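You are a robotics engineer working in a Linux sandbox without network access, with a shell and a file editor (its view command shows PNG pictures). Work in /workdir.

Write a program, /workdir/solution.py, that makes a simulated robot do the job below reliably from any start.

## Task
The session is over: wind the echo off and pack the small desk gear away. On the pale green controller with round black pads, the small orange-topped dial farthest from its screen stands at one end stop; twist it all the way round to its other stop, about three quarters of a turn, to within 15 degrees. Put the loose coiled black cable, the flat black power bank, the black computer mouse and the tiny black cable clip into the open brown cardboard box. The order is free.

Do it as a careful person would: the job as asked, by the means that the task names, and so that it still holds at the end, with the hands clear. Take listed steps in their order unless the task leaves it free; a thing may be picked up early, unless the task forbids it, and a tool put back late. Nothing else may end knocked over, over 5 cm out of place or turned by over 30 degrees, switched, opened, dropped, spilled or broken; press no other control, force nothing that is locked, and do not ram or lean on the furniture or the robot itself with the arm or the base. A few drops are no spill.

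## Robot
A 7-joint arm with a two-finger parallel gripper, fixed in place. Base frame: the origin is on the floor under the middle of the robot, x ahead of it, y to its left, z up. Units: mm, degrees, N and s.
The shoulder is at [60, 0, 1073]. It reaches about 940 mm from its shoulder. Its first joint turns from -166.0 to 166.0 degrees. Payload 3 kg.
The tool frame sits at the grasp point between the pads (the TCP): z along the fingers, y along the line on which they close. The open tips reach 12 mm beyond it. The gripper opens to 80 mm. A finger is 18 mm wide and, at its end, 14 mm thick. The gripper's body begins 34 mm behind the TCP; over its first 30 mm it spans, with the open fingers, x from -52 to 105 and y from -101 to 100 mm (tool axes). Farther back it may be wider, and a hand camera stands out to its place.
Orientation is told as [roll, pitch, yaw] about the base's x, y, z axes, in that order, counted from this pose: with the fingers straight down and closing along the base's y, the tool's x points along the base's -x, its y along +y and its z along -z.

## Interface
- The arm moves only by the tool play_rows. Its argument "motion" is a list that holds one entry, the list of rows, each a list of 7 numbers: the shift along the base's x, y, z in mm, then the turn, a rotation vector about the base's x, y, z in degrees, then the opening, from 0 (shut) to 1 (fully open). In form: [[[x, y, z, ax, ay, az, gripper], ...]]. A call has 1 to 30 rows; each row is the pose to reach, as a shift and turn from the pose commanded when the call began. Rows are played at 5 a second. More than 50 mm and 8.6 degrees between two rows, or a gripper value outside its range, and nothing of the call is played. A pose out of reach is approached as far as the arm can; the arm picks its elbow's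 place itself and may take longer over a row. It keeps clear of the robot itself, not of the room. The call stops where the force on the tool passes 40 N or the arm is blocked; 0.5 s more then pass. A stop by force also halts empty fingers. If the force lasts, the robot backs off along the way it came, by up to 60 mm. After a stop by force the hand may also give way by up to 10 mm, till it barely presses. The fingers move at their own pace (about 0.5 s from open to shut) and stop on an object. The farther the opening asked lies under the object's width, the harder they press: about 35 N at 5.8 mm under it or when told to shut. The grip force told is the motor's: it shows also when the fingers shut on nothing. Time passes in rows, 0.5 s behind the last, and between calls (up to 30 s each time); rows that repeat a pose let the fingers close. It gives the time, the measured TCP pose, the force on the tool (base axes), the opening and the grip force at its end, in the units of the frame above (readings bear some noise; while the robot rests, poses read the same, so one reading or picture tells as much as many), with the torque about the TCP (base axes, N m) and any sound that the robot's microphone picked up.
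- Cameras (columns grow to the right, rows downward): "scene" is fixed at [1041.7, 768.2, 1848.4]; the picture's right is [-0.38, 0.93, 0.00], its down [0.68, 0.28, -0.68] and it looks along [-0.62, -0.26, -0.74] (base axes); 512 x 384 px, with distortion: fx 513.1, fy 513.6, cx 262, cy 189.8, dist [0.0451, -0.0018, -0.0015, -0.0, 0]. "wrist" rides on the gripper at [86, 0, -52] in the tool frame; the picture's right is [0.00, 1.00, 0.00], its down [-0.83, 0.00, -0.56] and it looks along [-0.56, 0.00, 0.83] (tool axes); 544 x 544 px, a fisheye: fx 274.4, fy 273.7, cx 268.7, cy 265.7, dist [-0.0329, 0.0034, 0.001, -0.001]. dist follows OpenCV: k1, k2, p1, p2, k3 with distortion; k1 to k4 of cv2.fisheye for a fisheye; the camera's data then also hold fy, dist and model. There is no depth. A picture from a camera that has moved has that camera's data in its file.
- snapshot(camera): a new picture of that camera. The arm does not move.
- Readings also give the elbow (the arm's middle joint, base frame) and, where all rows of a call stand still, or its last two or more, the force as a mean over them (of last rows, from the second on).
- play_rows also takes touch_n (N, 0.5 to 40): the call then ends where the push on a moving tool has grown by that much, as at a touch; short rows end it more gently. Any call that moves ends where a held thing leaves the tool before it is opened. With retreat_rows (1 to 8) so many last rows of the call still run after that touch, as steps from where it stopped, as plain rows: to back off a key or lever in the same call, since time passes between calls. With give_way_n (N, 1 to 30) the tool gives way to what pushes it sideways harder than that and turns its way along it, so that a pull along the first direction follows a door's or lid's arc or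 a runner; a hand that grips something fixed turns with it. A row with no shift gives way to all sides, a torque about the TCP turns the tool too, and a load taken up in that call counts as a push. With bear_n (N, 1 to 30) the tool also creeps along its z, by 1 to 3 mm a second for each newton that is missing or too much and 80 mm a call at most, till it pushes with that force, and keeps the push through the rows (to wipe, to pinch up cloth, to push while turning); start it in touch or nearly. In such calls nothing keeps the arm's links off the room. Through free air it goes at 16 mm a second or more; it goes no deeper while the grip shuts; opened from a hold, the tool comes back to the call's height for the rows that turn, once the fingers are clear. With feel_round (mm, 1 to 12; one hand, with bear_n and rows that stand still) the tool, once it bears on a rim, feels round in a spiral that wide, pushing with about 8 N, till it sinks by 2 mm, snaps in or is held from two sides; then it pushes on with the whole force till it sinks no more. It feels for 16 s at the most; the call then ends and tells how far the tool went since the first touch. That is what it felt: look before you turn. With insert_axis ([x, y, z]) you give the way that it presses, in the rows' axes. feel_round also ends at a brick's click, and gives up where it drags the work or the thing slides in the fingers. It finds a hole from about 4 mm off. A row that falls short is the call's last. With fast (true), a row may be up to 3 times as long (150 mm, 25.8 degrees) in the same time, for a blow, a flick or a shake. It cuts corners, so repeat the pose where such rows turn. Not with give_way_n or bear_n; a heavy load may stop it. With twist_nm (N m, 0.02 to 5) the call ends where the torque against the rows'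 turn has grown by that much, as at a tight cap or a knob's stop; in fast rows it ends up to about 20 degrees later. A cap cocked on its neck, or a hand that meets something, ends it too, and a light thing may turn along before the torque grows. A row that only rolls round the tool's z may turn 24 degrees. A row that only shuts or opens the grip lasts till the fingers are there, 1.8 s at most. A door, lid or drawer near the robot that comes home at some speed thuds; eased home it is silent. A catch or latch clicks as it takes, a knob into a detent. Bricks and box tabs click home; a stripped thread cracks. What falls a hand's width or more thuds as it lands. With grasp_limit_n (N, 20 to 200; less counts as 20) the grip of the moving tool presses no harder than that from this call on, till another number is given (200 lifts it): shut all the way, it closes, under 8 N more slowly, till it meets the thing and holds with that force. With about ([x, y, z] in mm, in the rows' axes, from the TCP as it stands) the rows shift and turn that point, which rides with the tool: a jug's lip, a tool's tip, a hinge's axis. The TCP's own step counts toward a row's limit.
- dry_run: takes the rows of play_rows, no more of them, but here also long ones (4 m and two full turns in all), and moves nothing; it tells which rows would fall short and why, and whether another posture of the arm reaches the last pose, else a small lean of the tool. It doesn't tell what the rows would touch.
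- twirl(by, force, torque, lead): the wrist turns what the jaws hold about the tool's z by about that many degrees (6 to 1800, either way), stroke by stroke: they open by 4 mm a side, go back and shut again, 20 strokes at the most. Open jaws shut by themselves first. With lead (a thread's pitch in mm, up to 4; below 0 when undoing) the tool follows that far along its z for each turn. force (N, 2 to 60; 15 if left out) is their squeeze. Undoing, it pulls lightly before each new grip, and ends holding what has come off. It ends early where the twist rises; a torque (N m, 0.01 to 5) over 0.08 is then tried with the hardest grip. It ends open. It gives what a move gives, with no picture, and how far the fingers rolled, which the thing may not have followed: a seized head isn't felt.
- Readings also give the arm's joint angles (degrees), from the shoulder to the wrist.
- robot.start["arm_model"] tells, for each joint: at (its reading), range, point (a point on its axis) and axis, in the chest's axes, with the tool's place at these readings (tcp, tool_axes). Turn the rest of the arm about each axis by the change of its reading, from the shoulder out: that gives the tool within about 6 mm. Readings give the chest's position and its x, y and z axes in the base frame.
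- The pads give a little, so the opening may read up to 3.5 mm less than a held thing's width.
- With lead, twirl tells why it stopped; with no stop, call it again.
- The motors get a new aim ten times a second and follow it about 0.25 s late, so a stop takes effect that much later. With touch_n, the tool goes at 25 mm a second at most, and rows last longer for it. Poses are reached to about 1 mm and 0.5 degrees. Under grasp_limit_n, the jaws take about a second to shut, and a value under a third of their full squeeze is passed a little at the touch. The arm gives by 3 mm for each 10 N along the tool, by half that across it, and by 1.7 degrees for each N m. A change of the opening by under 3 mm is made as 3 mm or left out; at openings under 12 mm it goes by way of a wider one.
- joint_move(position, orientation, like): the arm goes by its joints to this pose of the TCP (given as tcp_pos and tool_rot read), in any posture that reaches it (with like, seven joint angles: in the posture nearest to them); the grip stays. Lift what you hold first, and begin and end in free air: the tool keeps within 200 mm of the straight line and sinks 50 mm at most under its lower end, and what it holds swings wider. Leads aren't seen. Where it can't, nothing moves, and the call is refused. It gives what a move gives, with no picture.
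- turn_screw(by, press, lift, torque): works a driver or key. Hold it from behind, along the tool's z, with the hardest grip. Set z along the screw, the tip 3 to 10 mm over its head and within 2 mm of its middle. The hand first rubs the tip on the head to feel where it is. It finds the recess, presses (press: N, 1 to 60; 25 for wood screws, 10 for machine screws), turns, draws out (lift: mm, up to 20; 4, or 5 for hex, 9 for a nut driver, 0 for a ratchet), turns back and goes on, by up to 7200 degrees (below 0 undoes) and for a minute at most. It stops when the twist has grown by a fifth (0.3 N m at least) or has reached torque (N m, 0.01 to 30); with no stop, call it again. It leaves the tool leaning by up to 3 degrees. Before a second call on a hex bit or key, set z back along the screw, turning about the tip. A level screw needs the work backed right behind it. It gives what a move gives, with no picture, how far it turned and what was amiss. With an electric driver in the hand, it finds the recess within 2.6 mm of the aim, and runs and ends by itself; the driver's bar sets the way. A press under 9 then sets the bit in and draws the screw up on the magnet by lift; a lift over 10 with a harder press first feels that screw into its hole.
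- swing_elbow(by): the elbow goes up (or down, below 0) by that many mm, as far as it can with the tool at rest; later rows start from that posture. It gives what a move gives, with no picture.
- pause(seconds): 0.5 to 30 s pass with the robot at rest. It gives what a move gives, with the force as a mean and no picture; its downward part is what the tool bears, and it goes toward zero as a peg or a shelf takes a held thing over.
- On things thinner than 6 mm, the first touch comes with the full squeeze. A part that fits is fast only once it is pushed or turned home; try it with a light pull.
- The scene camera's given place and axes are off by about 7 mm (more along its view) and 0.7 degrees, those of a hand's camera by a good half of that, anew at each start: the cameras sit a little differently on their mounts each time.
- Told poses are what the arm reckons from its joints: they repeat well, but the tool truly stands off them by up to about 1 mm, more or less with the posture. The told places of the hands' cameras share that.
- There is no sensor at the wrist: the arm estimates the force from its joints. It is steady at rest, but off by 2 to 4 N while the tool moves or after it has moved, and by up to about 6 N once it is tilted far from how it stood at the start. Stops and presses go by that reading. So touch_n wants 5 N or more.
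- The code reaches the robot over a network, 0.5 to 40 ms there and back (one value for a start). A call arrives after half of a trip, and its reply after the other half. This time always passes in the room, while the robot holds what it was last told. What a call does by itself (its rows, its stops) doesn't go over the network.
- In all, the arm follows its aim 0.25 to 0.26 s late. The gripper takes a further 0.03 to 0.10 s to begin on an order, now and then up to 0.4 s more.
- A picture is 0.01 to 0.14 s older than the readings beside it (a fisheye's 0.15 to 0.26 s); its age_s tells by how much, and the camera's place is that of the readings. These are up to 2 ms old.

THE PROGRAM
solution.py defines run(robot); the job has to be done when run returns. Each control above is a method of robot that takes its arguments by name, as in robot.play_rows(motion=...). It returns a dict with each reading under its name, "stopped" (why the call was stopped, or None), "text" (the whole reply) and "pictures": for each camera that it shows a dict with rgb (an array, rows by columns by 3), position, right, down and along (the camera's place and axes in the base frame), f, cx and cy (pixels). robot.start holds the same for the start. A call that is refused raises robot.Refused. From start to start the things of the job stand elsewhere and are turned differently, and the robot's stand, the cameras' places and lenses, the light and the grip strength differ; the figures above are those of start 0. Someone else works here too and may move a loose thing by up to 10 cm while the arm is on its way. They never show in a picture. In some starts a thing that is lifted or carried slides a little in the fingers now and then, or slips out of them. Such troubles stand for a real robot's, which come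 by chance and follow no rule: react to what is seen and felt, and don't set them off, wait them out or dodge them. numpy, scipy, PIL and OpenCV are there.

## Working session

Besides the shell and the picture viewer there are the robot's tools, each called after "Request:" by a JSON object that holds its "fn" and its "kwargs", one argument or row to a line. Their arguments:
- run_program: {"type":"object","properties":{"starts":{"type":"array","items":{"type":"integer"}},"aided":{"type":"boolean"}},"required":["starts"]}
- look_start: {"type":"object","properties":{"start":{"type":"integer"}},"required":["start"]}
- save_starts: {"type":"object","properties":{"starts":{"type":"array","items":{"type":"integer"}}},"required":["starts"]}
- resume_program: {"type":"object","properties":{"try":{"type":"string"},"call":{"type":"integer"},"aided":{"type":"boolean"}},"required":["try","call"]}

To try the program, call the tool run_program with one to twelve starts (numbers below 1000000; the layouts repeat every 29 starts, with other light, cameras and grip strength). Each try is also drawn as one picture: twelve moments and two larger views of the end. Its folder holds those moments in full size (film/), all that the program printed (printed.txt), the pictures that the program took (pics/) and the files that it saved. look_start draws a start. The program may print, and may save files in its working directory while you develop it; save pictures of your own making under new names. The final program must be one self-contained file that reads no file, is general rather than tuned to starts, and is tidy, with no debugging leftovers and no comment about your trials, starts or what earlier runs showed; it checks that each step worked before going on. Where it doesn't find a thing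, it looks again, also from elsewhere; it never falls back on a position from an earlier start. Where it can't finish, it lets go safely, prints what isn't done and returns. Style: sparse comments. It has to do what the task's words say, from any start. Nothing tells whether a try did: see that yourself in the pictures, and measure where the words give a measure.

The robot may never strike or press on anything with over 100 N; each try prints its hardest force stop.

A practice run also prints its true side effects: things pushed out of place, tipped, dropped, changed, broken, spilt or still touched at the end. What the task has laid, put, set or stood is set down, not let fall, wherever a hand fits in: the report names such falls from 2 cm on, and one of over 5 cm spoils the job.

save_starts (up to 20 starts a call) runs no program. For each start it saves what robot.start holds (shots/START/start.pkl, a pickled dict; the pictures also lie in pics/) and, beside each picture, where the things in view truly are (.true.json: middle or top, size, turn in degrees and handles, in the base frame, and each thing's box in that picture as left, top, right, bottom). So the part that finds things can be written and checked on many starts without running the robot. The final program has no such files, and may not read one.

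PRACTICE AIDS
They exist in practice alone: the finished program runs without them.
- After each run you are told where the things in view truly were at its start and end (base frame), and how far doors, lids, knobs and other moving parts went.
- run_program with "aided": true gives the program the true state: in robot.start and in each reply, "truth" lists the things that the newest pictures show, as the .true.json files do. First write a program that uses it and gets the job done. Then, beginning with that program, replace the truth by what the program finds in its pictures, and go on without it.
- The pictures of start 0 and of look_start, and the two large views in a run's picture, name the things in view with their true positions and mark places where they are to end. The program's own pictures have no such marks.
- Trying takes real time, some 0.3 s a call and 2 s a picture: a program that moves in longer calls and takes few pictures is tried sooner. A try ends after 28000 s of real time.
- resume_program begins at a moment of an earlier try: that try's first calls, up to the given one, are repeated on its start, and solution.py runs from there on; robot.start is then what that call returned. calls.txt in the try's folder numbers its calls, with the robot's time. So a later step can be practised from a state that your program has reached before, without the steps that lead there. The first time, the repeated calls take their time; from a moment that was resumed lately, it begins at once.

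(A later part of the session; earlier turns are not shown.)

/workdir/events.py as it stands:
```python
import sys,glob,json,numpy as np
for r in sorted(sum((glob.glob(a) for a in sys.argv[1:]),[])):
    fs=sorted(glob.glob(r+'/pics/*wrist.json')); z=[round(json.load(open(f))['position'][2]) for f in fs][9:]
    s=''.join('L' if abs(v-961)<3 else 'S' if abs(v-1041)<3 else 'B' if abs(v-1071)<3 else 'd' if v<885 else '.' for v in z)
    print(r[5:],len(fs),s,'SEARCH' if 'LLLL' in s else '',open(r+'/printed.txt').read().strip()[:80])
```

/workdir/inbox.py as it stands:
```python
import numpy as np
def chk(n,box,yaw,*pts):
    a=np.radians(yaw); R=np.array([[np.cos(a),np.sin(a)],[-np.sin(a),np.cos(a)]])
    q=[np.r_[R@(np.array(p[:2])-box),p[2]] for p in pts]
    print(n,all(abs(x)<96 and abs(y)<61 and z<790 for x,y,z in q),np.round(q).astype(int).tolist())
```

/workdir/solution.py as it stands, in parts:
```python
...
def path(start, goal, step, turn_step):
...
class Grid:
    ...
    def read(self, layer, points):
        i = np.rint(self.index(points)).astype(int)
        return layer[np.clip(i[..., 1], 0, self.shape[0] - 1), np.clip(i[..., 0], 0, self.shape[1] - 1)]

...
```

View /tmp/slips.png

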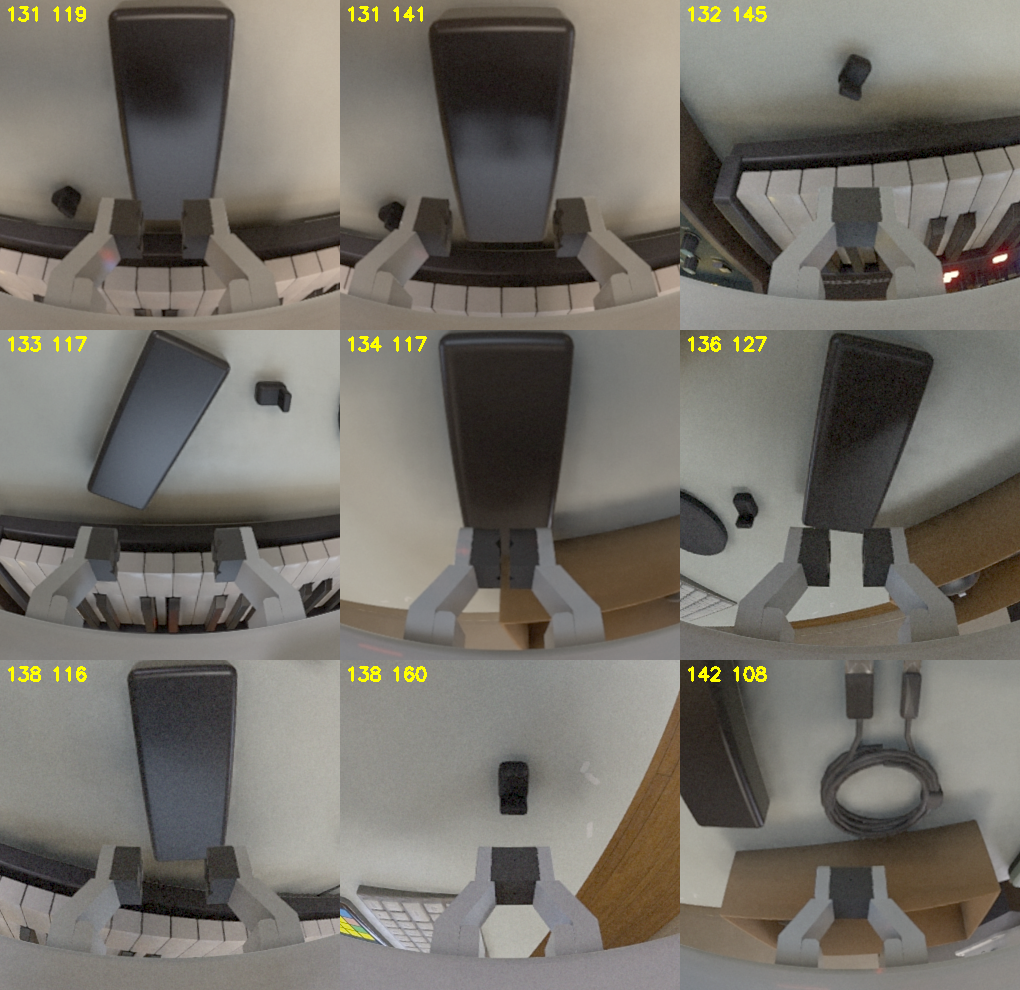

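Request:
{"fn": "run_program", "kwargs": {
  "starts": [290,291,292,293,294,295,296,297,298,299]
}}

```text
start 290: the program ran to its end; ended at 266 s after 123 calls; force stops 0; side effects: none; picture: runs/023_start290/film.png
truly, at the start (base frame, mm): pad controller echo dial middle [550.0, 326.0, 768.0], turned to 270.0 degrees (shut 0.0, open 270.0); coiled cable middle [282.0, 629.0, 747.0], turned 45.0 degrees; tape box middle [131.0, 555.0, 771.0], turned -45.0 degrees; power bank middle [216.0, 725.0, 753.0], turned -140.0 degrees; computer mouse middle [-16.0, 728.0, 761.0], turned -2.0 degrees; cable clip middle [191.0, 837.0, 751.0], turned 159.0 degrees; pad controller rec key middle [239.0, 398.0, 762.0], slid to -0.0 (shut 0.0, open 2.0); pad controller stop key middle [254.0, 377.0, 762.0], slid to -0.0 (shut 0.0, open 2.0); pad controller play key middle [269.0, 356.0, 762.0], slid to -0.0 (shut 0.0, open 2.0); pad controller undo key middle [284.0, 335.0, 762.0], slid to -0.0 (shut 0.0, open 2.0); pad controller save key middle [299.0, 313.0, 762.0], slid to -0.0 (shut 0.0, open 2.0); pad controller pad one middle [295.0, 432.0, 762.0], slid to -0.0 (shut 0.0, open 2.0); pad controller roll pad middle [318.0, 326.0, 762.0], slid to -0.0 (shut 0.0, open 2.0); pad controller copy key middle [314.0, 292.0, 762.0], slid to -0.0 (shut 0.0, open 2.0); pad controller pad two middle [324.0, 391.0, 762.0], slid to -0.0 (shut 0.0, open 2.0); pad controller mute key middle [329.0, 271.0, 762.0], slid to -0.0 (shut 0.0, open 2.0)
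truly, at the end (base frame, mm): pad controller echo dial middle [550.0, 326.0, 768.0], turned to -0.0 degrees (shut 0.0, open 270.0); coiled cable middle [149.0, 536.0, 751.0], turned -14.0 degrees; tape box middle [131.0, 555.0, 771.0], turned -45.0 degrees; power bank middle [152.0, 533.0, 771.0], turned -135.0 degrees; computer mouse middle [86.0, 603.0, 765.0], turned -45.0 degrees; cable clip middle [195.0, 553.0, 760.0], turned 140.0 degrees; computer mouse scroll wheel middle [103.0, 624.0, 771.0], turned to -0.0 degrees (shut 0.0, open 360.0); pad controller rec key middle [239.0, 399.0, 762.0], slid to -0.0 (shut 0.0, open 2.0); pad controller stop key middle [254.0, 377.0, 762.0], slid to -0.0 (shut 0.0, open 2.0); pad controller pad one middle [295.0, 432.0, 762.0], slid to -0.0 (shut 0.0, open 2.0); pad controller play key middle [269.0, 356.0, 762.0], slid to -0.0 (shut 0.0, open 2.0); pad controller pad two middle [324.0, 391.0, 762.0], slid to -0.0 (shut 0.0, open 2.0); pad controller pad six middle [347.0, 438.0, 762.0], slid to -0.0 (shut 0.0, open 2.0); pad controller undo key middle [284.0, 335.0, 762.0], slid to -0.0 (shut 0.0, open 2.0); pad controller pad eleven middle [371.0, 484.0, 762.0], slid to -0.0 (shut 0.0, open 2.0); pad controller save key middle [299.0, 313.0, 762.0], slid to -0.0 (shut 0.0, open 2.0)
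truly, parts that move: pad controller echo dial turns from 0 (shut) to 270 (open) degrees: 270 at the start, -0 to 270 on the way, -0 at the end; pad controller rec key slides from 0 (shut) to 2 (open) mm: -0 at the start, -0 to -0 on the way, -0 at the end; pad controller stop key slides from 0 (shut) to 2 (open) mm: -0 at the start, -0 to -0 on the way, -0 at the end; pad controller play key slides from 0 (shut) to 2 (open) mm: -0 at the start, -0 to -0 on the way, -0 at the end; pad controller undo key slides from 0 (shut) to 2 (open) mm: -0 at the start, -0 to -0 on the way, -0 at the end; pad controller save key slides from 0 (shut) to 2 (open) mm: -0 at the start, -0 to -0 on the way, -0 at the end; pad controller pad one slides from 0 (shut) to 2 (open) mm: -0 at the start, -0 to -0 on the way, -0 at the end; pad controller roll pad slides from 0 (shut) to 2 (open) mm: -0 at the start, -0 to -0 on the way, -0 at the end

start 291: the program ran to its end; ended at 321 s after 139 calls; force stops 0; side effects: none; picture: runs/023_start291/film.png
truly, at the start (base frame, mm): pad controller echo dial middle [621.0, 255.0, 768.0], turned to 270.0 degrees (shut 0.0, open 270.0); coiled cable middle [353.0, 558.0, 747.0], turned 45.0 degrees; tape box middle [201.0, 484.0, 771.0], turned -45.0 degrees; power bank middle [283.0, 633.0, 753.0], turned -44.0 degrees; computer mouse middle [83.0, 616.0, 761.0], turned 27.0 degrees; cable clip middle [276.0, 769.0, 751.0], turned -27.0 degrees; computer mouse scroll wheel middle [68.0, 639.0, 767.0], turned to -0.0 degrees (shut 0.0, open 360.0)
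truly, at the end (base frame, mm): pad controller echo dial middle [621.0, 255.0, 768.0], turned to 0.0 degrees (shut 0.0, open 270.0); coiled cable middle [225.0, 460.0, 751.0], turned 96.0 degrees; tape box middle [201.0, 484.0, 771.0], turned -45.0 degrees; power bank middle [223.0, 463.0, 771.0], turned -135.0 degrees; computer mouse middle [158.0, 533.0, 765.0], turned -46.0 degrees; cable clip middle [234.0, 508.0, 763.0], turned -43.0 degrees; computer mouse scroll wheel middle [176.0, 554.0, 771.0], turned to 0.0 degrees (shut 0.0, open 360.0); charging pad middle [150.0, 786.0, 745.0], turned -45.0 degrees; midi keyboard middle g key middle [334.0, 840.0, 794.0], turned to -0.0 degrees (shut 0.0, open 3.0); midi keyboard middle d key middle [281.0, 886.0, 794.0], turned to -0.0 degrees (shut 0.0, open 3.0); midi keyboard middle a key middle [351.0, 823.0, 794.0], turned to -0.0 degrees (shut 0.0, open 3.0); midi keyboard middle f key middle [321.0, 863.0, 794.0], turned to -0.0 degrees (shut 0.0, open 3.0); midi keyboard middle e key middle [307.0, 877.0, 794.0], turned to -0.0 degrees (shut 0.0, open 3.0); midi keyboard middle b key middle [373.0, 811.0, 794.0], turned to -0.0 degrees (shut 0.0, open 3.0); midi keyboard high d key middle [397.0, 770.0, 794.0], turned to -0.0 degrees (shut 0.0, open 3.0); midi keyboard middle c key middle [272.0, 913.0, 794.0], turned to -0.0 degrees (shut 0.0, open 3.0)
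truly, parts that move: pad controller echo dial turns from 0 (shut) to 270 (open) degrees: 270 at the start, -0 to 270 on the way, 0 at the end; computer mouse scroll wheel turns from 0 (shut) to 360 (open) degrees: -0 at the start, -0 to -0 on the way, 0 at the end; pad controller pad thirteen slides from 0 (shut) to 2 (open) mm: -0 at the start, -0 to -0 on the way, -0 at the end; pad controller pad eight slides from 0 (shut) to 2 (open) mm: -0 at the start, -0 to -0 on the way, -0 at the end; pad controller pad fourteen slides from 0 (shut) to 2 (open) mm: -0 at the start, -0 to -0 on the way, -0 at the end; pad controller pitch dial turns from 0 (shut) to 270 (open) degrees: 100 at the start, 100 to 100 on the way, 100 at the end; pad controller pad seven slides from 0 (shut) to 2 (open) mm: -0 at the start, -0 to -0 on the way, -0 at the end; pad controller pad twelve slides from 0 (shut) to 2 (open) mm: -0 at the start, -0 to -0 on the way, -0 at the end

start 292: the program ran to its end; ended at 389 s after 155 calls; force stops 0; side effects: none; picture: runs/023_start292/film.png
truly, at the start (base frame, mm): pad controller echo dial middle [586.0, 220.0, 768.0], turned to 270.0 degrees (shut 0.0, open 270.0); coiled cable middle [283.0, 512.0, 747.0], turned 147.0 degrees; tape box middle [166.0, 449.0, 771.0], turned -45.0 degrees; power bank middle [255.0, 636.0, 753.0], turned -45.0 degrees; computer mouse middle [72.0, 617.0, 761.0], turned -160.0 degrees; cable clip middle [342.0, 561.0, 751.0], turned -97.0 degrees; pad controller pad fifteen middle [521.0, 215.0, 762.0], slid to -0.0 (shut 0.0, open 2.0); pad controller pad ten middle [498.0, 168.0, 762.0], slid to -0.0 (shut 0.0, open 2.0); pad controller pad nine middle [469.0, 209.0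, 762.0], slid to -0.0 (shut 0.0, open 2.0); pad controller drive dial middle [568.0, 245.0, 768.0], turned to 160.0 degrees (shut 0.0, open 270.0); pad controller filter dial middle [550.0, 270.0, 768.0], turned to 130.0 degrees (shut 0.0, open 270.0); pad controller pad fourteen middle [492.0, 255.0, 762.0], slid to -0.0 (shut 0.0, open 2.0); pad controller pad five middle [446.0, 162.0, 762.0], slid to -0.0 (shut 0.0, open 2.0); pad controller pitch dial middle [532.0, 296.0, 768.0], turned to 100.0 degrees (shut 0.0, open 270.0); pad controller pad eight middle [440.0, 250.0, 762.0], slid to -0.0 (shut 0.0, open 2.0); pad controller pad four middle [417.0, 203.0, 762.0], slid to -0.0 (shut 0.0, open 2.0)
truly, at the end (base frame, mm): pad controller echo dial middle [585.0, 220.0, 768.0], turned to 0.0 degrees (shut 0.0, open 270.0); coiled cable middle [149.0, 469.0, 751.0], turned 173.0 degrees; tape box middle [167.0, 448.0, 771.0], turned -45.0 degrees; power bank middle [146.0, 469.0, 771.0], turned 45.0 degrees; computer mouse middle [211.0, 398.0, 765.0], turned 135.0 degrees; cable clip middle [197.0, 472.0, 769.0], turned -44.0 degrees; computer keyboard enter key middle [-69.0, 784.0, 750.0], slid to -0.0 (shut 0.0, open 2.0); computer keyboard close bracket key middle [-49.0, 796.0, 751.0], slid to -0.0 (shut 0.0, open 2.0); computer keyboard up key middle [-72.0, 761.0, 748.0], slid to -0.0 (shut 0.0, open 2.0); computer keyboard open bracket key middle [-67.0, 808.0, 751.0], slid to -0.0 (shut 0.0, open 2.0); computer keyboard slash key middle [-90.0, 773.0, 748.0], slid to -0.0 (shut 0.0, open 2.0); computer keyboard delete key middle [-37.0, 813.0, 753.0], slid to -0.0 (shut 0.0, open 2.0); computer keyboard semicolon key middle [-96.0, 802.0, 750.0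], slid to -0.0 (shut 0.0, open 2.0); computer keyboard minus key middle [-55.0, 825.0, 753.0], slid to -0.0 (shut 0.0, open 2.0); computer keyboard p key middle [-84.0, 820.0, 751.0], slid to -0.0 (shut 0.0, open 2.0); computer keyboard right key middle [-84.0, 743.0, 747.0], slid to -0.0 (shut 0.0, open 2.0)
truly, parts that move: pad controller echo dial turns from 0 (shut) to 270 (open) degrees: 270 at the start, 0 to 270 on the way, 0 at the end; pad controller pad fifteen slides from 0 (shut) to 2 (open) mm: -0 at the start, -0 to -0 on the way, -0 at the end; pad controller pad ten slides from 0 (shut) to 2 (open) mm: -0 at the start, -0 to -0 on the way, -0 at the end; pad controller pad nine slides from 0 (shut) to 2 (open) mm: -0 at the start, -0 to -0 on the way, -0 at the end; pad controller drive dial turns from 0 (shut) to 270 (open) degrees: 160 at the start, 160 to 160 on the way, 160 at the end; pad controller filter dial turns from 0 (shut) to 270 (open) degrees: 130 at the start, 130 to 130 on the way, 130 at the end; pad controller pad fourteen slides from 0 (shut) to 2 (open) mm: -0 at the start, -0 to -0 on the way, -0 at the end; pad controller pad five slides from 0 (shut) to 2 (open) mm: -0 at the start, -0 to -0 on the way, -0 at the end

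start 293: the program ran to its end; ended at 289 s after 132 calls; force stops 0; side effects: none; picture: runs/023_start293/film.png
truly, at the start (base frame, mm): pad controller echo dial middle [619.0, -209.0, 768.0], turned to 270.0 degrees (shut 0.0, open 270.0); coiled cable middle [650.0, 213.0, 747.0], turned -10.0 degrees; tape box middle [476.0, 308.0, 771.0], turned 96.0 degrees; power bank middle [627.0, 369.0, 753.0], turned -23.0 degrees; computer mouse middle [458.0, 508.0, 761.0], turned 35.0 degrees; cable clip middle [725.0, 428.0, 751.0], turned -94.0 degrees; pad controller pad seven middle [546.0, -36.0, 762.0], slid to -0.0 (shut 0.0, open 2.0); pad controller pad twelve middle [596.0, -19.0, 762.0], slid to -0.0 (shut 0.0, open 2.0); pad controller pad six middle [555.0, 14.0, 762.0], slid to -0.0 (shut 0.0, open 2.0); pad controller pad thirteen middle [587.0, -68.0, 762.0], slid to -0.0 (shut 0.0, open 2.0); pad controller pad eight middle [538.0, -85.0, 762.0], slid to -0.0 (shut 0.0, open 2.0); pad controller pad two middle [505.0, -3.0, 762.0], slid to -0.0 (shut 0.0, open 2.0); pad controller pad three middle [497.0, -52.0, 762.0], slid to -0.0 (shut 0.0, open 2.0); pad controller pad eleven middle [605.0, 30.0, 762.0], slid to -0.0 (shut 0.0, open 2.0); pad controller pad one middle [514.0, 46.0, 762.0], slid to -0.0 (shut 0.0, open 2.0); pad controller pad fourteen middle [579.0, -117.0, 762.0], slid to -0.0 (shut 0.0, open 2.0)
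truly, at the end (base frame, mm): pad controller echo dial middle [619.0, -209.0, 768.0], turned to 0.0 degrees (shut 0.0, open 270.0); coiled cable middle [473.0, 339.0, 751.0], turned -121.0 degrees; tape box middle [476.0, 307.0, 771.0], turned 96.0 degrees; power bank middle [469.0, 337.0, 771.0], turned 7.0 degrees; computer mouse middle [479.0, 241.0, 765.0], turned 95.0 degrees; cable clip middle [510.0, 343.0, 769.0], turned -84.0 degrees; charging pad middle [662.0, 500.0, 745.0], turned -90.0 degrees; computer keyboard up key middle [537.0, 639.0, 748.0], slid to -0.0 (shut 0.0, open 2.0); computer keyboard right key middle [516.0, 635.0, 747.0], slid to -0.0 (shut 0.0, open 2.0); computer keyboard close bracket key middle [578.0, 647.0, 751.0], slid to -0.0 (shut 0.0, open 2.0); computer keyboard delete key middle [599.0, 651.0, 753.0], slid to -0.0 (shut 0.0, open 2.0); computer keyboard enter key middle [556.0, 654.0, 750.0], slid to -0.0 (shut 0.0, open 2.0); computer keyboard slash key middle [533.0, 660.0, 748.0], slid to -0.0 (shut 0.0, open 2.0); computer keyboard down key middle [512.0, 656.0, 747.0], slid to -0.0 (shut 0.0, open 2.0); computer keyboard open bracket key middle [574.0, 668.0, 751.0], slid to -0.0 (shut 0.0, open 2.0); computer keyboard minus key middle [595.0, 672.0, 753.0], slid to -0.0 (shut 0.0, open 2.0)
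truly, parts that move: pad controller echo dial turns from 0 (shut) to 270 (open) degrees: 270 at the start, -0 to 270 on the way, 0 at the end; pad controller pad seven slides from 0 (shut) to 2 (open) mm: -0 at the start, -0 to -0 on the way, -0 at the end; pad controller pad twelve slides from 0 (shut) to 2 (open) mm: -0 at the start, -0 to -0 on the way, -0 at the end; pad controller pad six slides from 0 (shut) to 2 (open) mm: -0 at the start, -0 to -0 on the way, -0 at the end; pad controller pad thirteen slides from 0 (shut) to 2 (open) mm: -0 at the start, -0 to -0 on the way, -0 at the end; pad controller pad eight slides from 0 (shut) to 2 (open) mm: -0 at the start, -0 to -0 on the way, -0 at the end; pad controller pad two slides from 0 (shut) to 2 (open) mm: -0 at the start, -0 to -0 on the way, -0 at the end; pad controller pad three slides from 0 (shut) to 2 (open) mm: -0 at the start, -0 to -0 on the way, -0 at the end

start 294: the program ran to its end; ended at 305 s after 135 calls; force stops 0; side effects: none; picture: runs/023_start294/film.png
truly, at the start (base frame, mm): pad controller echo dial middle [619.0, -159.0, 768.0], turned to 270.0 degrees (shut 0.0, open 270.0); coiled cable middle [645.0, 245.0, 747.0], turned 0.0 degrees; tape box middle [485.0, 300.0, 771.0], turned -90.0 degrees; power bank middle [633.0, 374.0, 753.0], turned 100.0 degrees; computer mouse middle [505.0, 549.0, 761.0], turned 146.0 degrees; cable clip middle [755.0, 530.0, 751.0], turned -69.0 degrees; pad controller rec key middle [451.0, 112.0, 762.0], slid to -0.0 (shut 0.0, open 2.0); pad controller pad one middle [514.0, 96.0, 762.0], slid to -0.0 (shut 0.0, open 2.0); pad controller stop key middle [446.0, 87.0, 762.0], slid to -0.0 (shut 0.0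, open 2.0); computer mouse scroll wheel middle [492.0, 525.0, 767.0], turned to -0.0 degrees (shut 0.0, open 360.0); pad controller play key middle [442.0, 61.0, 762.0], slid to -0.0 (shut 0.0, open 2.0); pad controller pad six middle [555.0, 64.0, 762.0], slid to -0.0 (shut 0.0, open 2.0); pad controller pad two middle [505.0, 47.0, 762.0], slid to -0.0 (shut 0.0, open 2.0); pad controller undo key middle [437.0, 36.0, 762.0], slid to -0.0 (shut 0.0, open 2.0); pad controller pad eleven middle [605.0, 80.0, 762.0], slid to -0.0 (shut 0.0, open 2.0)
truly, at the end (base frame, mm): pad controller echo dial middle [620.0, -159.0, 768.0], turned to 0.0 degrees (shut 0.0, open 270.0); coiled cable middle [484.0, 320.0, 751.0], turned 50.0 degrees; tape box middle [485.0, 298.0, 771.0], turned -90.0 degrees; power bank middle [486.0, 328.0, 771.0], turned 0.0 degrees; computer mouse middle [482.0, 232.0, 765.0], turned 89.0 degrees; cable clip middle [520.0, 296.0, 755.0], turned -92.0 degrees; charging pad middle [662.0, 550.0, 745.0], turned -90.0 degrees; computer keyboard up key middle [537.0, 689.0, 748.0], slid to -0.0 (shut 0.0, open 2.0); midi keyboard middle g key middle [830.0, 457.0, 794.0], turned to -0.0 degrees (shut 0.0, open 3.0); midi keyboard middle d key middle [826.0, 528.0, 794.0], turned to -0.0 degrees (shut 0.0, open 3.0); computer keyboard right key middle [516.0, 685.0, 747.0], slid to -0.0 (shut 0.0, open 2.0); computer keyboard close bracket key middle [578.0, 697.0, 751.0], slid to -0.0 (shut 0.0, open 2.0); midi keyboard middle a key middle [830.0, 434.0, 794.0], turned to -0.0 degrees (shut 0.0, open 3.0); computer keyboard delete key middle [599.0, 701.0, 753.0], slid to -0.0 (shut 0.0, open 2.0); midi keyboard middle f key middle [837.0,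 482.0, 794.0], turned to -0.0 degrees (shut 0.0, open 3.0); midi keyboard middle e key middle [838.0, 503.0, 794.0], turned to -0.0 degrees (shut 0.0, open 3.0)
truly, parts that move: pad controller echo dial turns from 0 (shut) to 270 (open) degrees: 270 at the start, -0 to 270 on the way, 0 at the end; pad controller rec key slides from 0 (shut) to 2 (open) mm: -0 at the start, -0 to -0 on the way, -0 at the end; pad controller pad one slides from 0 (shut) to 2 (open) mm: -0 at the start, -0 to -0 on the way, -0 at the end; pad controller stop key slides from 0 (shut) to 2 (open) mm: -0 at the start, -0 to -0 on the way, -0 at the end; computer mouse scroll wheel turns from 0 (shut) to 360 (open) degrees: -0 at the start, -0 to -0 on the way, 0 at the end; pad controller play key slides from 0 (shut) to 2 (open) mm: -0 at the start, -0 to -0 on the way, -0 at the end; pad controller pad six slides from 0 (shut) to 2 (open) mm: -0 at the start, -0 to -0 on the way, -0 at the end; pad controller pad two slides from 0 (shut) to 2 (open) mm: -0 at the start, -0 to -0 on the way, -0 at the end

start 295: the program ran to its end; ended at 270 s after 124 calls; force stops 0; side effects: none; picture: runs/023_start295/film.png
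truly, at the start (base frame, mm): pad controller echo dial middle [621.0, 326.0, 768.0], turned to 270.0 degrees (shut 0.0, open 270.0); coiled cable middle [353.0, 629.0, 747.0], turned 45.0 degrees; tape box middle [202.0, 555.0, 771.0], turned -45.0 degrees; power bank middle [256.0, 808.0, 753.0], turned -45.0 degrees; computer mouse middle [100.0, 710.0, 761.0], turned -52.0 degrees; cable clip middle [16.0, 776.0, 751.0], turned -110.0 degrees; pad controller save key middle [370.0, 313.0, 762.0], slid to -0.0 (shut 0.0, open 2.0); pad controller roll pad middle [389.0, 326.0, 762.0], slid to -0.0 (shut 0.0, open 2.0); pad controller undo key middle [355.0, 335.0, 762.0], slid to -0.0 (shut 0.0, open 2.0); pad controller copy key middle [385.0, 292.0, 762.0], slid to -0.0 (shut 0.0, open 2.0); pad controller play key middle [340.0, 356.0, 762.0], slid to -0.0 (shut 0.0, open 2.0); pad controller mute key middle [400.0, 271.0, 762.0], slid to -0.0 (shut 0.0, open 2.0); pad controller pad three middle [424.0, 350.0, 762.0], slid to -0.0 (shut 0.0, open 2.0); pad controller stop key middle [325.0, 377.0, 762.0], slid to -0.0 (shut 0.0, open 2.0); pad controller pad two middle [395.0, 391.0, 762.0], slid to -0.0 (shut 0.0, open 2.0); pad controller seq key middle [414.0, 249.0, 762.0], slid to -0.0 (shut 0.0, open 2.0)
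truly, at the end (base frame, mm): pad controller echo dial middle [621.0, 326.0, 768.0], turned to -0.0 degrees (shut 0.0, open 270.0); coiled cable middle [178.0, 576.0, 751.0], turned -17.0 degrees; tape box middle [201.0, 555.0, 771.0], turned -45.0 degrees; power bank middle [178.0, 574.0, 771.0], turned -99.0 degrees; computer mouse middle [242.0, 503.0, 765.0], turned -46.0 degrees; cable clip middle [174.0, 523.0, 755.0], turned -132.0 degrees; computer mouse scroll wheel middle [260.0, 524.0, 771.0], turned to 0.0 degrees (shut 0.0, open 360.0); pad controller rec key middle [310.0, 398.0, 762.0], slid to -0.0 (shut 0.0, open 2.0); pad controller pad one middle [366.0, 432.0, 762.0], slid to -0.0 (shut 0.0, open 2.0); pad controller stop key middle [325.0, 377.0, 762.0], slid to -0.0 (shut 0.0, open 2.0); pad controller pad eleven middle [442.0, 484.0, 762.0], slid to -0.0 (shut 0.0, open 2.0); pad controller pad six middle [418.0, 438.0, 762.0], slid to -0.0 (shut 0.0, open 2.0); pad controller pad two middle [395.0, 391.0, 762.0], slid to -0.0 (shut 0.0, open 2.0); pad controller play key middle [340.0, 356.0, 762.0], slid to -0.0 (shut 0.0, open 2.0); pad controller pad twelve middle [470.0, 443.0, 762.0], slid to -0.0 (shut 0.0, open 2.0); pad controller undo key middle [355.0, 335.0, 762.0], slid to -0.0 (shut 0.0, open 2.0)
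truly, parts that move: pad controller echo dial turns from 0 (shut) to 270 (open) degrees: 270 at the start, -0 to 270 on the way, -0 at the end; pad controller save key slides from 0 (shut) to 2 (open) mm: -0 at the start, -0 to -0 on the way, -0 at the end; pad controller roll pad slides from 0 (shut) to 2 (open) mm: -0 at the start, -0 to -0 on the way, -0 at the end; pad controller undo key slides from 0 (shut) to 2 (open) mm: -0 at the start, -0 to -0 on the way, -0 at the end; pad controller copy key slides from 0 (shut) to 2 (open) mm: -0 at the start, -0 to -0 on the way, -0 at the end; pad controller play key slides from 0 (shut) to 2 (open) mm: -0 at the start, -0 to -0 on the way, -0 at the end; pad controller mute key slides from 0 (shut) to 2 (open) mm: -0 at the start, -0 to -0 on the way, -0 at the end; pad controller pad three slides from 0 (shut) to 2 (open) mm: -0 at the start, -0 to -0 on the way, -0 at the end

start 296: the program ran to its end; ended at 295 s after 130 calls; force stops 0; side effects: none; picture: runs/023_start296/film.png
truly, at the start (base frame, mm): pad controller echo dial middle [621.0, 326.0, 768.0], turned to 270.0 degrees (shut 0.0, open 270.0); coiled cable middle [353.0, 629.0, 747.0], turned 45.0 degrees; tape box middle [202.0, 555.0, 771.0], turned -45.0 degrees; power bank middle [293.0, 725.0, 753.0], turned 121.0 degrees; computer mouse middle [89.0, 727.0, 761.0], turned -30.0 degrees; cable clip middle [45.0, 873.0, 751.0], turned -73.0 degrees; computer mouse scroll wheel middle [101.0, 752.0, 767.0], turned to -0.0 degrees (shut 0.0, open 360.0)
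truly, at the end (base frame, mm): pad controller echo dial middle [621.0, 326.0, 768.0], turned to 0.0 degrees (shut 0.0, open 270.0); coiled cable middle [180.0, 573.0, 751.0], turned -16.0 degrees; tape box middle [203.0, 553.0, 771.0], turned -45.0 degrees; power bank middle [180.0, 573.0, 771.0], turned -136.0 degrees; computer mouse middle [250.0, 507.0, 765.0], turned -45.0 degrees; cable clip middle [237.0, 584.0, 760.0], turned -134.0 degrees; charging pad middle [150.0, 857.0, 745.0], turned -45.0 degrees; computer mouse scroll wheel middle [267.0, 528.0, 771.0], turned to -0.0 degrees (shut 0.0, open 360.0); computer keyboard right key middle [-49.0, 849.0, 747.0], slid to -0.0 (shut 0.0, open 2.0); computer keyboard up key middle [-37.0, 867.0, 748.0], slid to -0.0 (shut 0.0, open 2.0); midi keyboard middle a key middle [351.0, 894.0, 794.0], turned to -0.0 degrees (shut 0.0, open 3.0); midi keyboard middle g key middle [335.0, 911.0, 794.0], turned to -0.0 degrees (shut 0.0, open 3.0); computer keyboard close bracket key middle [-13.0, 902.0, 751.0], slid to -0.0 (shut 0.0, open 2.0); midi keyboard high d key middle [398.0, 841.0, 794.0], turned to -0.0 degrees (shut 0.0, open 3.0); computer keyboard enter key middle [-34.0, 890.0, 750.0], slid to -0.0 (shut 0.0, open 2.0); computer keyboard delete key middle [-1.0, 919.0, 753.0], slid to -0.0 (shut 0.0, open 2.0)
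truly, parts that move: pad controller echo dial turns from 0 (shut) to 270 (open) degrees: 270 at the start, -0 to 270 on the way, 0 at the end; computer mouse scroll wheel turns from 0 (shut) to 360 (open) degrees: -0 at the start, -0 to -0 on the way, -0 at the end; pad controller pad thirteen slides from 0 (shut) to 2 (open) mm: -0 at the start, -0 to -0 on the way, -0 at the end; pad controller pad eight slides from 0 (shut) to 2 (open) mm: -0 at the start, -0 to -0 on the way, -0 at the end; pad controller pad seven slides from 0 (shut) to 2 (open) mm: -0 at the start, -0 to -0 on the way, -0 at the end; pad controller pad fourteen slides from 0 (shut) to 2 (open) mm: -0 at the start, -0 to -0 on the way, -0 at the end; pad controller pad twelve slides from 0 (shut) to 2 (open) mm: -0 at the start, -0 to -0 on the way, -0 at the end; pad controller pad three slides from 0 (shut) to 2 (open) mm: -0 at the start, -0 to -0 on the way, -0 at the end

start 297: the program ran to its end; ended at 309 s after 132 calls; force stops 0; side effects: none; picture: runs/023_start297/film.png
truly, at the start (base frame, mm): pad controller echo dial middle [656.0, 291.0, 768.0], turned to 270.0 degrees (shut 0.0, open 270.0); coiled cable middle [374.0, 564.0, 747.0], turned 129.0 degrees; tape box middle [240.0, 509.0, 771.0], turned -36.0 degrees; power bank middle [234.0, 687.0, 753.0], turned 47.0 degrees; computer mouse middle [69.0, 633.0, 761.0], turned 45.0 degrees; cable clip middle [260.0, 745.0, 751.0], turned -12.0 degrees; pad controller rec key middle [345.0, 363.0, 762.0], slid to -0.0 (shut 0.0, open 2.0); computer mouse scroll wheel middle [48.0, 651.0, 767.0], turned to -0.0 degrees (shut 0.0, open 360.0); pad controller stop key middle [360.0, 342.0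, 762.0], slid to -0.0 (shut 0.0, open 2.0); pad controller play key middle [375.0, 321.0, 762.0], slid to -0.0 (shut 0.0, open 2.0); pad controller pad one middle [401.0, 396.0, 762.0], slid to -0.0 (shut 0.0, open 2.0); pad controller undo key middle [390.0, 299.0, 762.0], slid to -0.0 (shut 0.0, open 2.0); pad controller save key middle [405.0, 278.0, 762.0], slid to -0.0 (shut 0.0, open 2.0); pad controller pad two middle [430.0, 356.0, 762.0], slid to -0.0 (shut 0.0, open 2.0); pad controller roll pad middle [424.0, 290.0, 762.0], slid to -0.0 (shut 0.0, open 2.0); pad controller pad six middle [453.0, 402.0, 762.0], slid to -0.0 (shut 0.0, open 2.0)
truly, at the end (base frame, mm): pad controller echo dial middle [656.0, 290.0, 768.0], turned to 0.0 degrees (shut 0.0, open 270.0); coiled cable middle [261.0, 497.0, 751.0], turned -10.0 degrees; tape box middle [240.0, 508.0, 771.0], turned -36.0 degrees; power bank middle [259.0, 483.0, 771.0], turned 55.0 degrees; computer mouse middle [188.0, 549.0, 765.0], turned -36.0 degrees; cable clip middle [308.0, 516.0, 760.0], turned 61.0 degrees; computer mouse scroll wheel middle [202.0, 573.0, 771.0], turned to 0.0 degrees (shut 0.0, open 360.0); charging pad middle [185.0, 822.0, 745.0], turned -45.0 degrees; midi keyboard middle a key middle [386.0, 859.0, 794.0], turned to -0.0 degrees (shut 0.0, open 3.0); midi keyboard middle g key middle [370.0, 875.0, 794.0], turned to -0.0 degrees (shut 0.0, open 3.0); midi keyboard high d key middle [433.0, 805.0, 794.0], turned to -0.0 degrees (shut 0.0, open 3.0); midi keyboard middle b key middle [409.0, 846.0, 794.0], turned to -0.0 degrees (shut 0.0, open 3.0); midi keyboard middle d key middle [316.0, 922.0, 794.0], turned to -0.0 degrees (shut 0.0, open 3.0); midi keyboard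 middle f key middle [357.0, 898.0, 794.0], turned to -0.0 degrees (shut 0.0, open 3.0); midi keyboard high c key middle [423.0, 832.0, 794.0], turned to -0.0 degrees (shut 0.0, open 3.0); midi keyboard middle e key middle [343.0, 913.0, 794.0], turned to -0.0 degrees (shut 0.0, open 3.0)
truly, parts that move: pad controller echo dial turns from 0 (shut) to 270 (open) degrees: 270 at the start, -0 to 270 on the way, 0 at the end; pad controller rec key slides from 0 (shut) to 2 (open) mm: -0 at the start, -0 to -0 on the way, -0 at the end; computer mouse scroll wheel turns from 0 (shut) to 360 (open) degrees: -0 at the start, -0 to -0 on the way, 0 at the end; pad controller stop key slides from 0 (shut) to 2 (open) mm: -0 at the start, -0 to -0 on the way, -0 at the end; pad controller play key slides from 0 (shut) to 2 (open) mm: -0 at the start, -0 to -0 on the way, -0 at the end; pad controller pad one slides from 0 (shut) to 2 (open) mm: -0 at the start, -0 to -0 on the way, -0 at the end; pad controller undo key slides from 0 (shut) to 2 (open) mm: -0 at the start, -0 to -0 on the way, -0 at the end; pad controller save key slides from 0 (shut) to 2 (open) mm: -0 at the start, -0 to -0 on the way, -0 at the end

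start 298: the program ran to its end; ended at 293 s after 128 calls; force stops 0; side effects: none; picture: runs/023_start298/film.png
truly, at the start (base frame, mm): pad controller echo dial middle [586.0, 291.0, 768.0], turned to 270.0 degrees (shut 0.0, open 270.0); coiled cable middle [321.0, 566.0, 747.0], turned -137.0 degrees; tape box middle [166.0, 520.0, 771.0], turned -45.0 degrees; power bank middle [276.0, 650.0, 753.0], turned -31.0 degrees; computer mouse middle [-3.0, 672.0, 761.0], turned -146.0 degrees; cable clip middle [23.0, 764.0, 751.0], turned -93.0 degrees; pad controller roll pad middle [354.0, 290.0, 762.0], slid to -0.0 (shut 0.0, open 2.0); pad controller pad three middle [388.0, 315.0, 762.0], slid to -0.0 (shut 0.0, open 2.0); pad controller save key middle [334.0, 278.0, 762.0], slid to -0.0 (shut 0.0, open 2.0); pad controller copy key middle [349.0, 257.0, 762.0], slid to -0.0 (shut 0.0, open 2.0); pad controller pad four middle [417.0, 274.0, 762.0], slid to -0.0 (shut 0.0, open 2.0); pad controller undo key middle [319.0, 299.0, 762.0], slid to -0.0 (shut 0.0, open 2.0); pad controller mute key middle [364.0, 235.0, 762.0], slid to -0.0 (shut 0.0, open 2.0); pad controller pad two middle [359.0, 355.0, 762.0], slid to -0.0 (shut 0.0, open 2.0); pad controller pad eight middle [440.0, 320.0, 762.0], slid to -0.0 (shut 0.0, open 2.0); pad controller play key middle [304.0, 321.0, 762.0], slid to -0.0 (shut 0.0, open 2.0)
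truly, at the end (base frame, mm): pad controller echo dial middle [586.0, 290.0, 768.0], turned to 0.0 degrees (shut 0.0, open 270.0); coiled cable middle [158.0, 536.0, 751.0], turned 158.0 degrees; tape box middle [168.0, 518.0, 771.0], turned -45.0 degrees; power bank middle [146.0, 538.0, 771.0], turned -135.0 degrees; computer mouse middle [212.0, 468.0, 765.0], turned 134.0 degrees; cable clip middle [184.0, 560.0, 769.0], turned -135.0 degrees; charging pad middle [114.0, 822.0, 745.0], turned -45.0 degrees; midi keyboard middle g key middle [299.0, 875.0, 794.0], turned to -0.0 degrees (shut 0.0, open 3.0); midi keyboard middle a key middle [316.0, 859.0, 794.0], turned to -0.0 degrees (shut 0.0, open 3.0); computer keyboard up key middle [-73.0, 831.0, 748.0], slid to -0.0 (shut 0.0, open 2.0); midi keyboard middle d key middle [246.0, 922.0, 794.0], turned to -0.0 degrees (shut 0.0, open 3.0); computer keyboard right key middle [-84.0, 814.0, 747.0], slid to -0.0 (shut 0.0, open 2.0); computer keyboard close bracket key middle [-49.0, 867.0, 751.0], slid to -0.0 (shut 0.0, open 2.0); midi keyboard middle f key middle [286.0, 898.0, 794.0], turned to -0.0 degrees (shut 0.0, open 3.0); computer keyboard delete key middle [-37.0, 884.0, 753.0], slid to -0.0 (shut 0.0, open 2.0); midi keyboard middle e key middle [272.0, 913.0, 794.0], turned to -0.0 degrees (shut 0.0, open 3.0)
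truly, parts that move: pad controller echo dial turns from 0 (shut) to 270 (open) degrees: 270 at the start, -0 to 270 on the way, 0 at the end; pad controller roll pad slides from 0 (shut) to 2 (open) mm: -0 at the start, -0 to -0 on the way, -0 at the end; pad controller pad three slides from 0 (shut) to 2 (open) mm: -0 at the start, -0 to -0 on the way, -0 at the end; pad controller save key slides from 0 (shut) to 2 (open) mm: -0 at the start, -0 to -0 on the way, -0 at the end; pad controller copy key slides from 0 (shut) to 2 (open) mm: -0 at the start, -0 to -0 on the way, -0 at the end; pad controller pad four slides from 0 (shut) to 2 (open) mm: -0 at the start, -0 to -0 on the way, -0 at the end; pad controller undo key slides from 0 (shut) to 2 (open) mm: -0 at the start, -0 to -0 on the way, -0 at the end; pad controller mute key slides from 0 (shut) to 2 (open) mm: -0 at the start, -0 to -0 on the way, -0 at the end

start 299: the program ran to its end; ended at 297 s after 131 calls; force stops 0; side effects: none; picture: runs/023_start299/film.png
truly, at the start (base frame, mm): pad controller echo dial middle [586.0, 291.0, 768.0], turned to 270.0 degrees (shut 0.0, open 270.0); coiled cable middle [311.0, 602.0, 747.0], turned 105.0 degrees; tape box middle [166.0, 520.0, 771.0], turned -45.0 degrees; power bank middle [251.0, 715.0, 753.0], turned 129.0 degrees; computer mouse middle [54.0, 696.0, 761.0], turned 81.0 degrees; cable clip middle [371.0, 656.0, 751.0], turned -58.0 degrees; pad controller mute key middle [364.0, 235.0, 762.0], slid to -0.0 (shut 0.0, open 2.0); pad controller seq key middle [379.0, 214.0, 762.0], slid to -0.0 (shut 0.0, open 2.0); pad controller copy key middle [349.0, 257.0, 762.0], slid to -0.0 (shut 0.0, open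 2.0); pad controller track key middle [394.0, 193.0, 762.0], slid to -0.0 (shut 0.0, open 2.0); pad controller roll pad middle [354.0, 290.0, 762.0], slid to -0.0 (shut 0.0, open 2.0); pad controller pad four middle [417.0, 274.0, 762.0], slid to -0.0 (shut 0.0, open 2.0); pad controller save key middle [334.0, 278.0, 762.0], slid to -0.0 (shut 0.0, open 2.0); pad controller pad five middle [445.0, 233.0, 762.0], slid to -0.0 (shut 0.0, open 2.0); pad controller load key middle [409.0, 172.0, 762.0], slid to -0.0 (shut 0.0, open 2.0); pad controller pad three middle [388.0, 315.0, 762.0], slid to -0.0 (shut 0.0, open 2.0)
truly, at the end (base frame, mm): pad controller echo dial middle [586.0, 291.0, 768.0], turned to 0.0 degrees (shut 0.0, open 270.0); coiled cable middle [150.0, 534.0, 751.0], turned 96.0 degrees; tape box middle [167.0, 518.0, 771.0], turned -45.0 degrees; power bank middle [146.0, 540.0, 771.0], turned -135.0 degrees; computer mouse middle [212.0, 470.0, 765.0], turned 134.0 degrees; cable clip middle [132.0, 497.0, 769.0], turned -46.0 degrees; charging pad middle [114.0, 822.0, 745.0], turned -45.0 degrees; midi keyboard middle g key middle [299.0, 875.0, 794.0], turned to -0.0 degrees (shut 0.0, open 3.0); midi keyboard middle a key middle [316.0, 859.0, 794.0], turned to -0.0 degrees (shut 0.0, open 3.0); computer keyboard up key middle [-73.0, 831.0, 748.0], slid to -0.0 (shut 0.0, open 2.0); midi keyboard middle d key middle [246.0, 922.0, 794.0], turned to -0.0 degrees (shut 0.0, open 3.0); computer keyboard right key middle [-84.0, 814.0, 747.0], slid to -0.0 (shut 0.0, open 2.0); computer keyboard close bracket key middle [-49.0, 867.0, 751.0], slid to -0.0 (shut 0.0, open 2.0); midi keyboard middle f key middle [286.0, 898.0, 794.0], turned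 to -0.0 degrees (shut 0.0, open 3.0); computer keyboard delete key middle [-37.0, 884.0, 753.0], slid to -0.0 (shut 0.0, open 2.0); midi keyboard middle e key middle [272.0, 913.0, 794.0], turned to -0.0 degrees (shut 0.0, open 3.0)
truly, parts that move: pad controller echo dial turns from 0 (shut) to 270 (open) degrees: 270 at the start, -0 to 270 on the way, 0 at the end; pad controller mute key slides from 0 (shut) to 2 (open) mm: -0 at the start, -0 to -0 on the way, -0 at the end; pad controller seq key slides from 0 (shut) to 2 (open) mm: -0 at the start, -0 to -0 on the way, -0 at the end; pad controller copy key slides from 0 (shut) to 2 (open) mm: -0 at the start, -0 to -0 on the way, -0 at the end; pad controller track key slides from 0 (shut) to 2 (open) mm: -0 at the start, -0 to -0 on the way, -0 at the end; pad controller roll pad slides from 0 (shut) to 2 (open) mm: -0 at the start, -0 to -0 on the way, -0 at the end; pad controller pad four slides from 0 (shut) to 2 (open) mm: -0 at the start, -0 to -0 on the way, -0 at the end; pad controller save key slides from 0 (shut) to 2 (open) mm: -0 at the start, -0 to -0 on the way, -0 at the end
```

```bash
cd /workdir; python - <<'EOF' | cut -c1-9 | tr '\n' ' '
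import sys; sys.path.insert(0,'/workdir')
from inbox import chk
chk(290,(131,555),-45,(149,536,751),(152,533,771),(86,603,765),(195,553,760))
chk(291,(201,484),-45,(225,460,751),(223,463,771),(158,533,765),(234,508,763))
chk(292,(167,448),-45,(149,469,751),(146,469,771),(211,398,765),(197,472,769))
chk(293,(476,307),96,(473,339,751),(469,337,771),(479,241,765),(510,343,769))
chk(294,(485,298),-90,(484,320,751),(486,328,771),(482,232,765),(520,296,755))
chk(295,(201,555),-45,(178,576,751),(178,574,771),(242,503,765),(174,523,755))
chk(296,(203,553),-45,(180,573,751),(180,573,771),(250,507,765),(237,584,760))
chk(297,(240,508),-36,(261,497,751),(259,483,771),(188,549,765),(308,516,760))
chk(298,(168,518),-45,(158,536,751),(146,538,771),(212,468,765),(184,560,769))
chk(299,(167,518),-45,(150,534,751),(146,540,771),(212,470,765),(132,497,769))
EOF
echo; python events.py 'runs/023*'; cmp solution.py final_v2.py && cmp solution.py runs/023_start299/solution.py && echo same; grep -c -i "dev_\|truth\|pickle\|open(" solution.py
```

```text
290 True  291 True  292 True  293 True  294 True  295 True  296 True  297 True  298 True  299 True  
023_start290 33 BSS.d..LL.d..L.d..L.d..L  
023_start291 39 BSS.d..d..LL.d..L.d..Lddd.LBSS  
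023_start292 46 BSS.d.LLLLL.d..LL.d...L.d..L.d..LBSS. SEARCH 
023_start293 36 BSS.d..LL.d..L.d..L.d..LBSS  
023_start294 38 BSS.d....LL.d..L.d..L....LBSS  
023_start295 33 BSS.d..LL.d..Lddd.L.d..L  
023_start296 36 BSS.d..LL.d..L.d..L.d..LBSS  
023_start297 36 BSS.d..LL.d..L.d..L.d..LBSS  
023_start298 36 BSS.d..LL.d..L.d..L.d..LBSS  
023_start299 36 BSS.d..LL.d..L.d..Lddd.LBSS  
same
0
```

```bash
cd /workdir && cmp solution.py final_v2.py && echo same && python -c "import ast;ast.parse(open('solution.py').read());print('parses')" && wc -l solution.py
```

```text
same
parses
1510 solution.py
```

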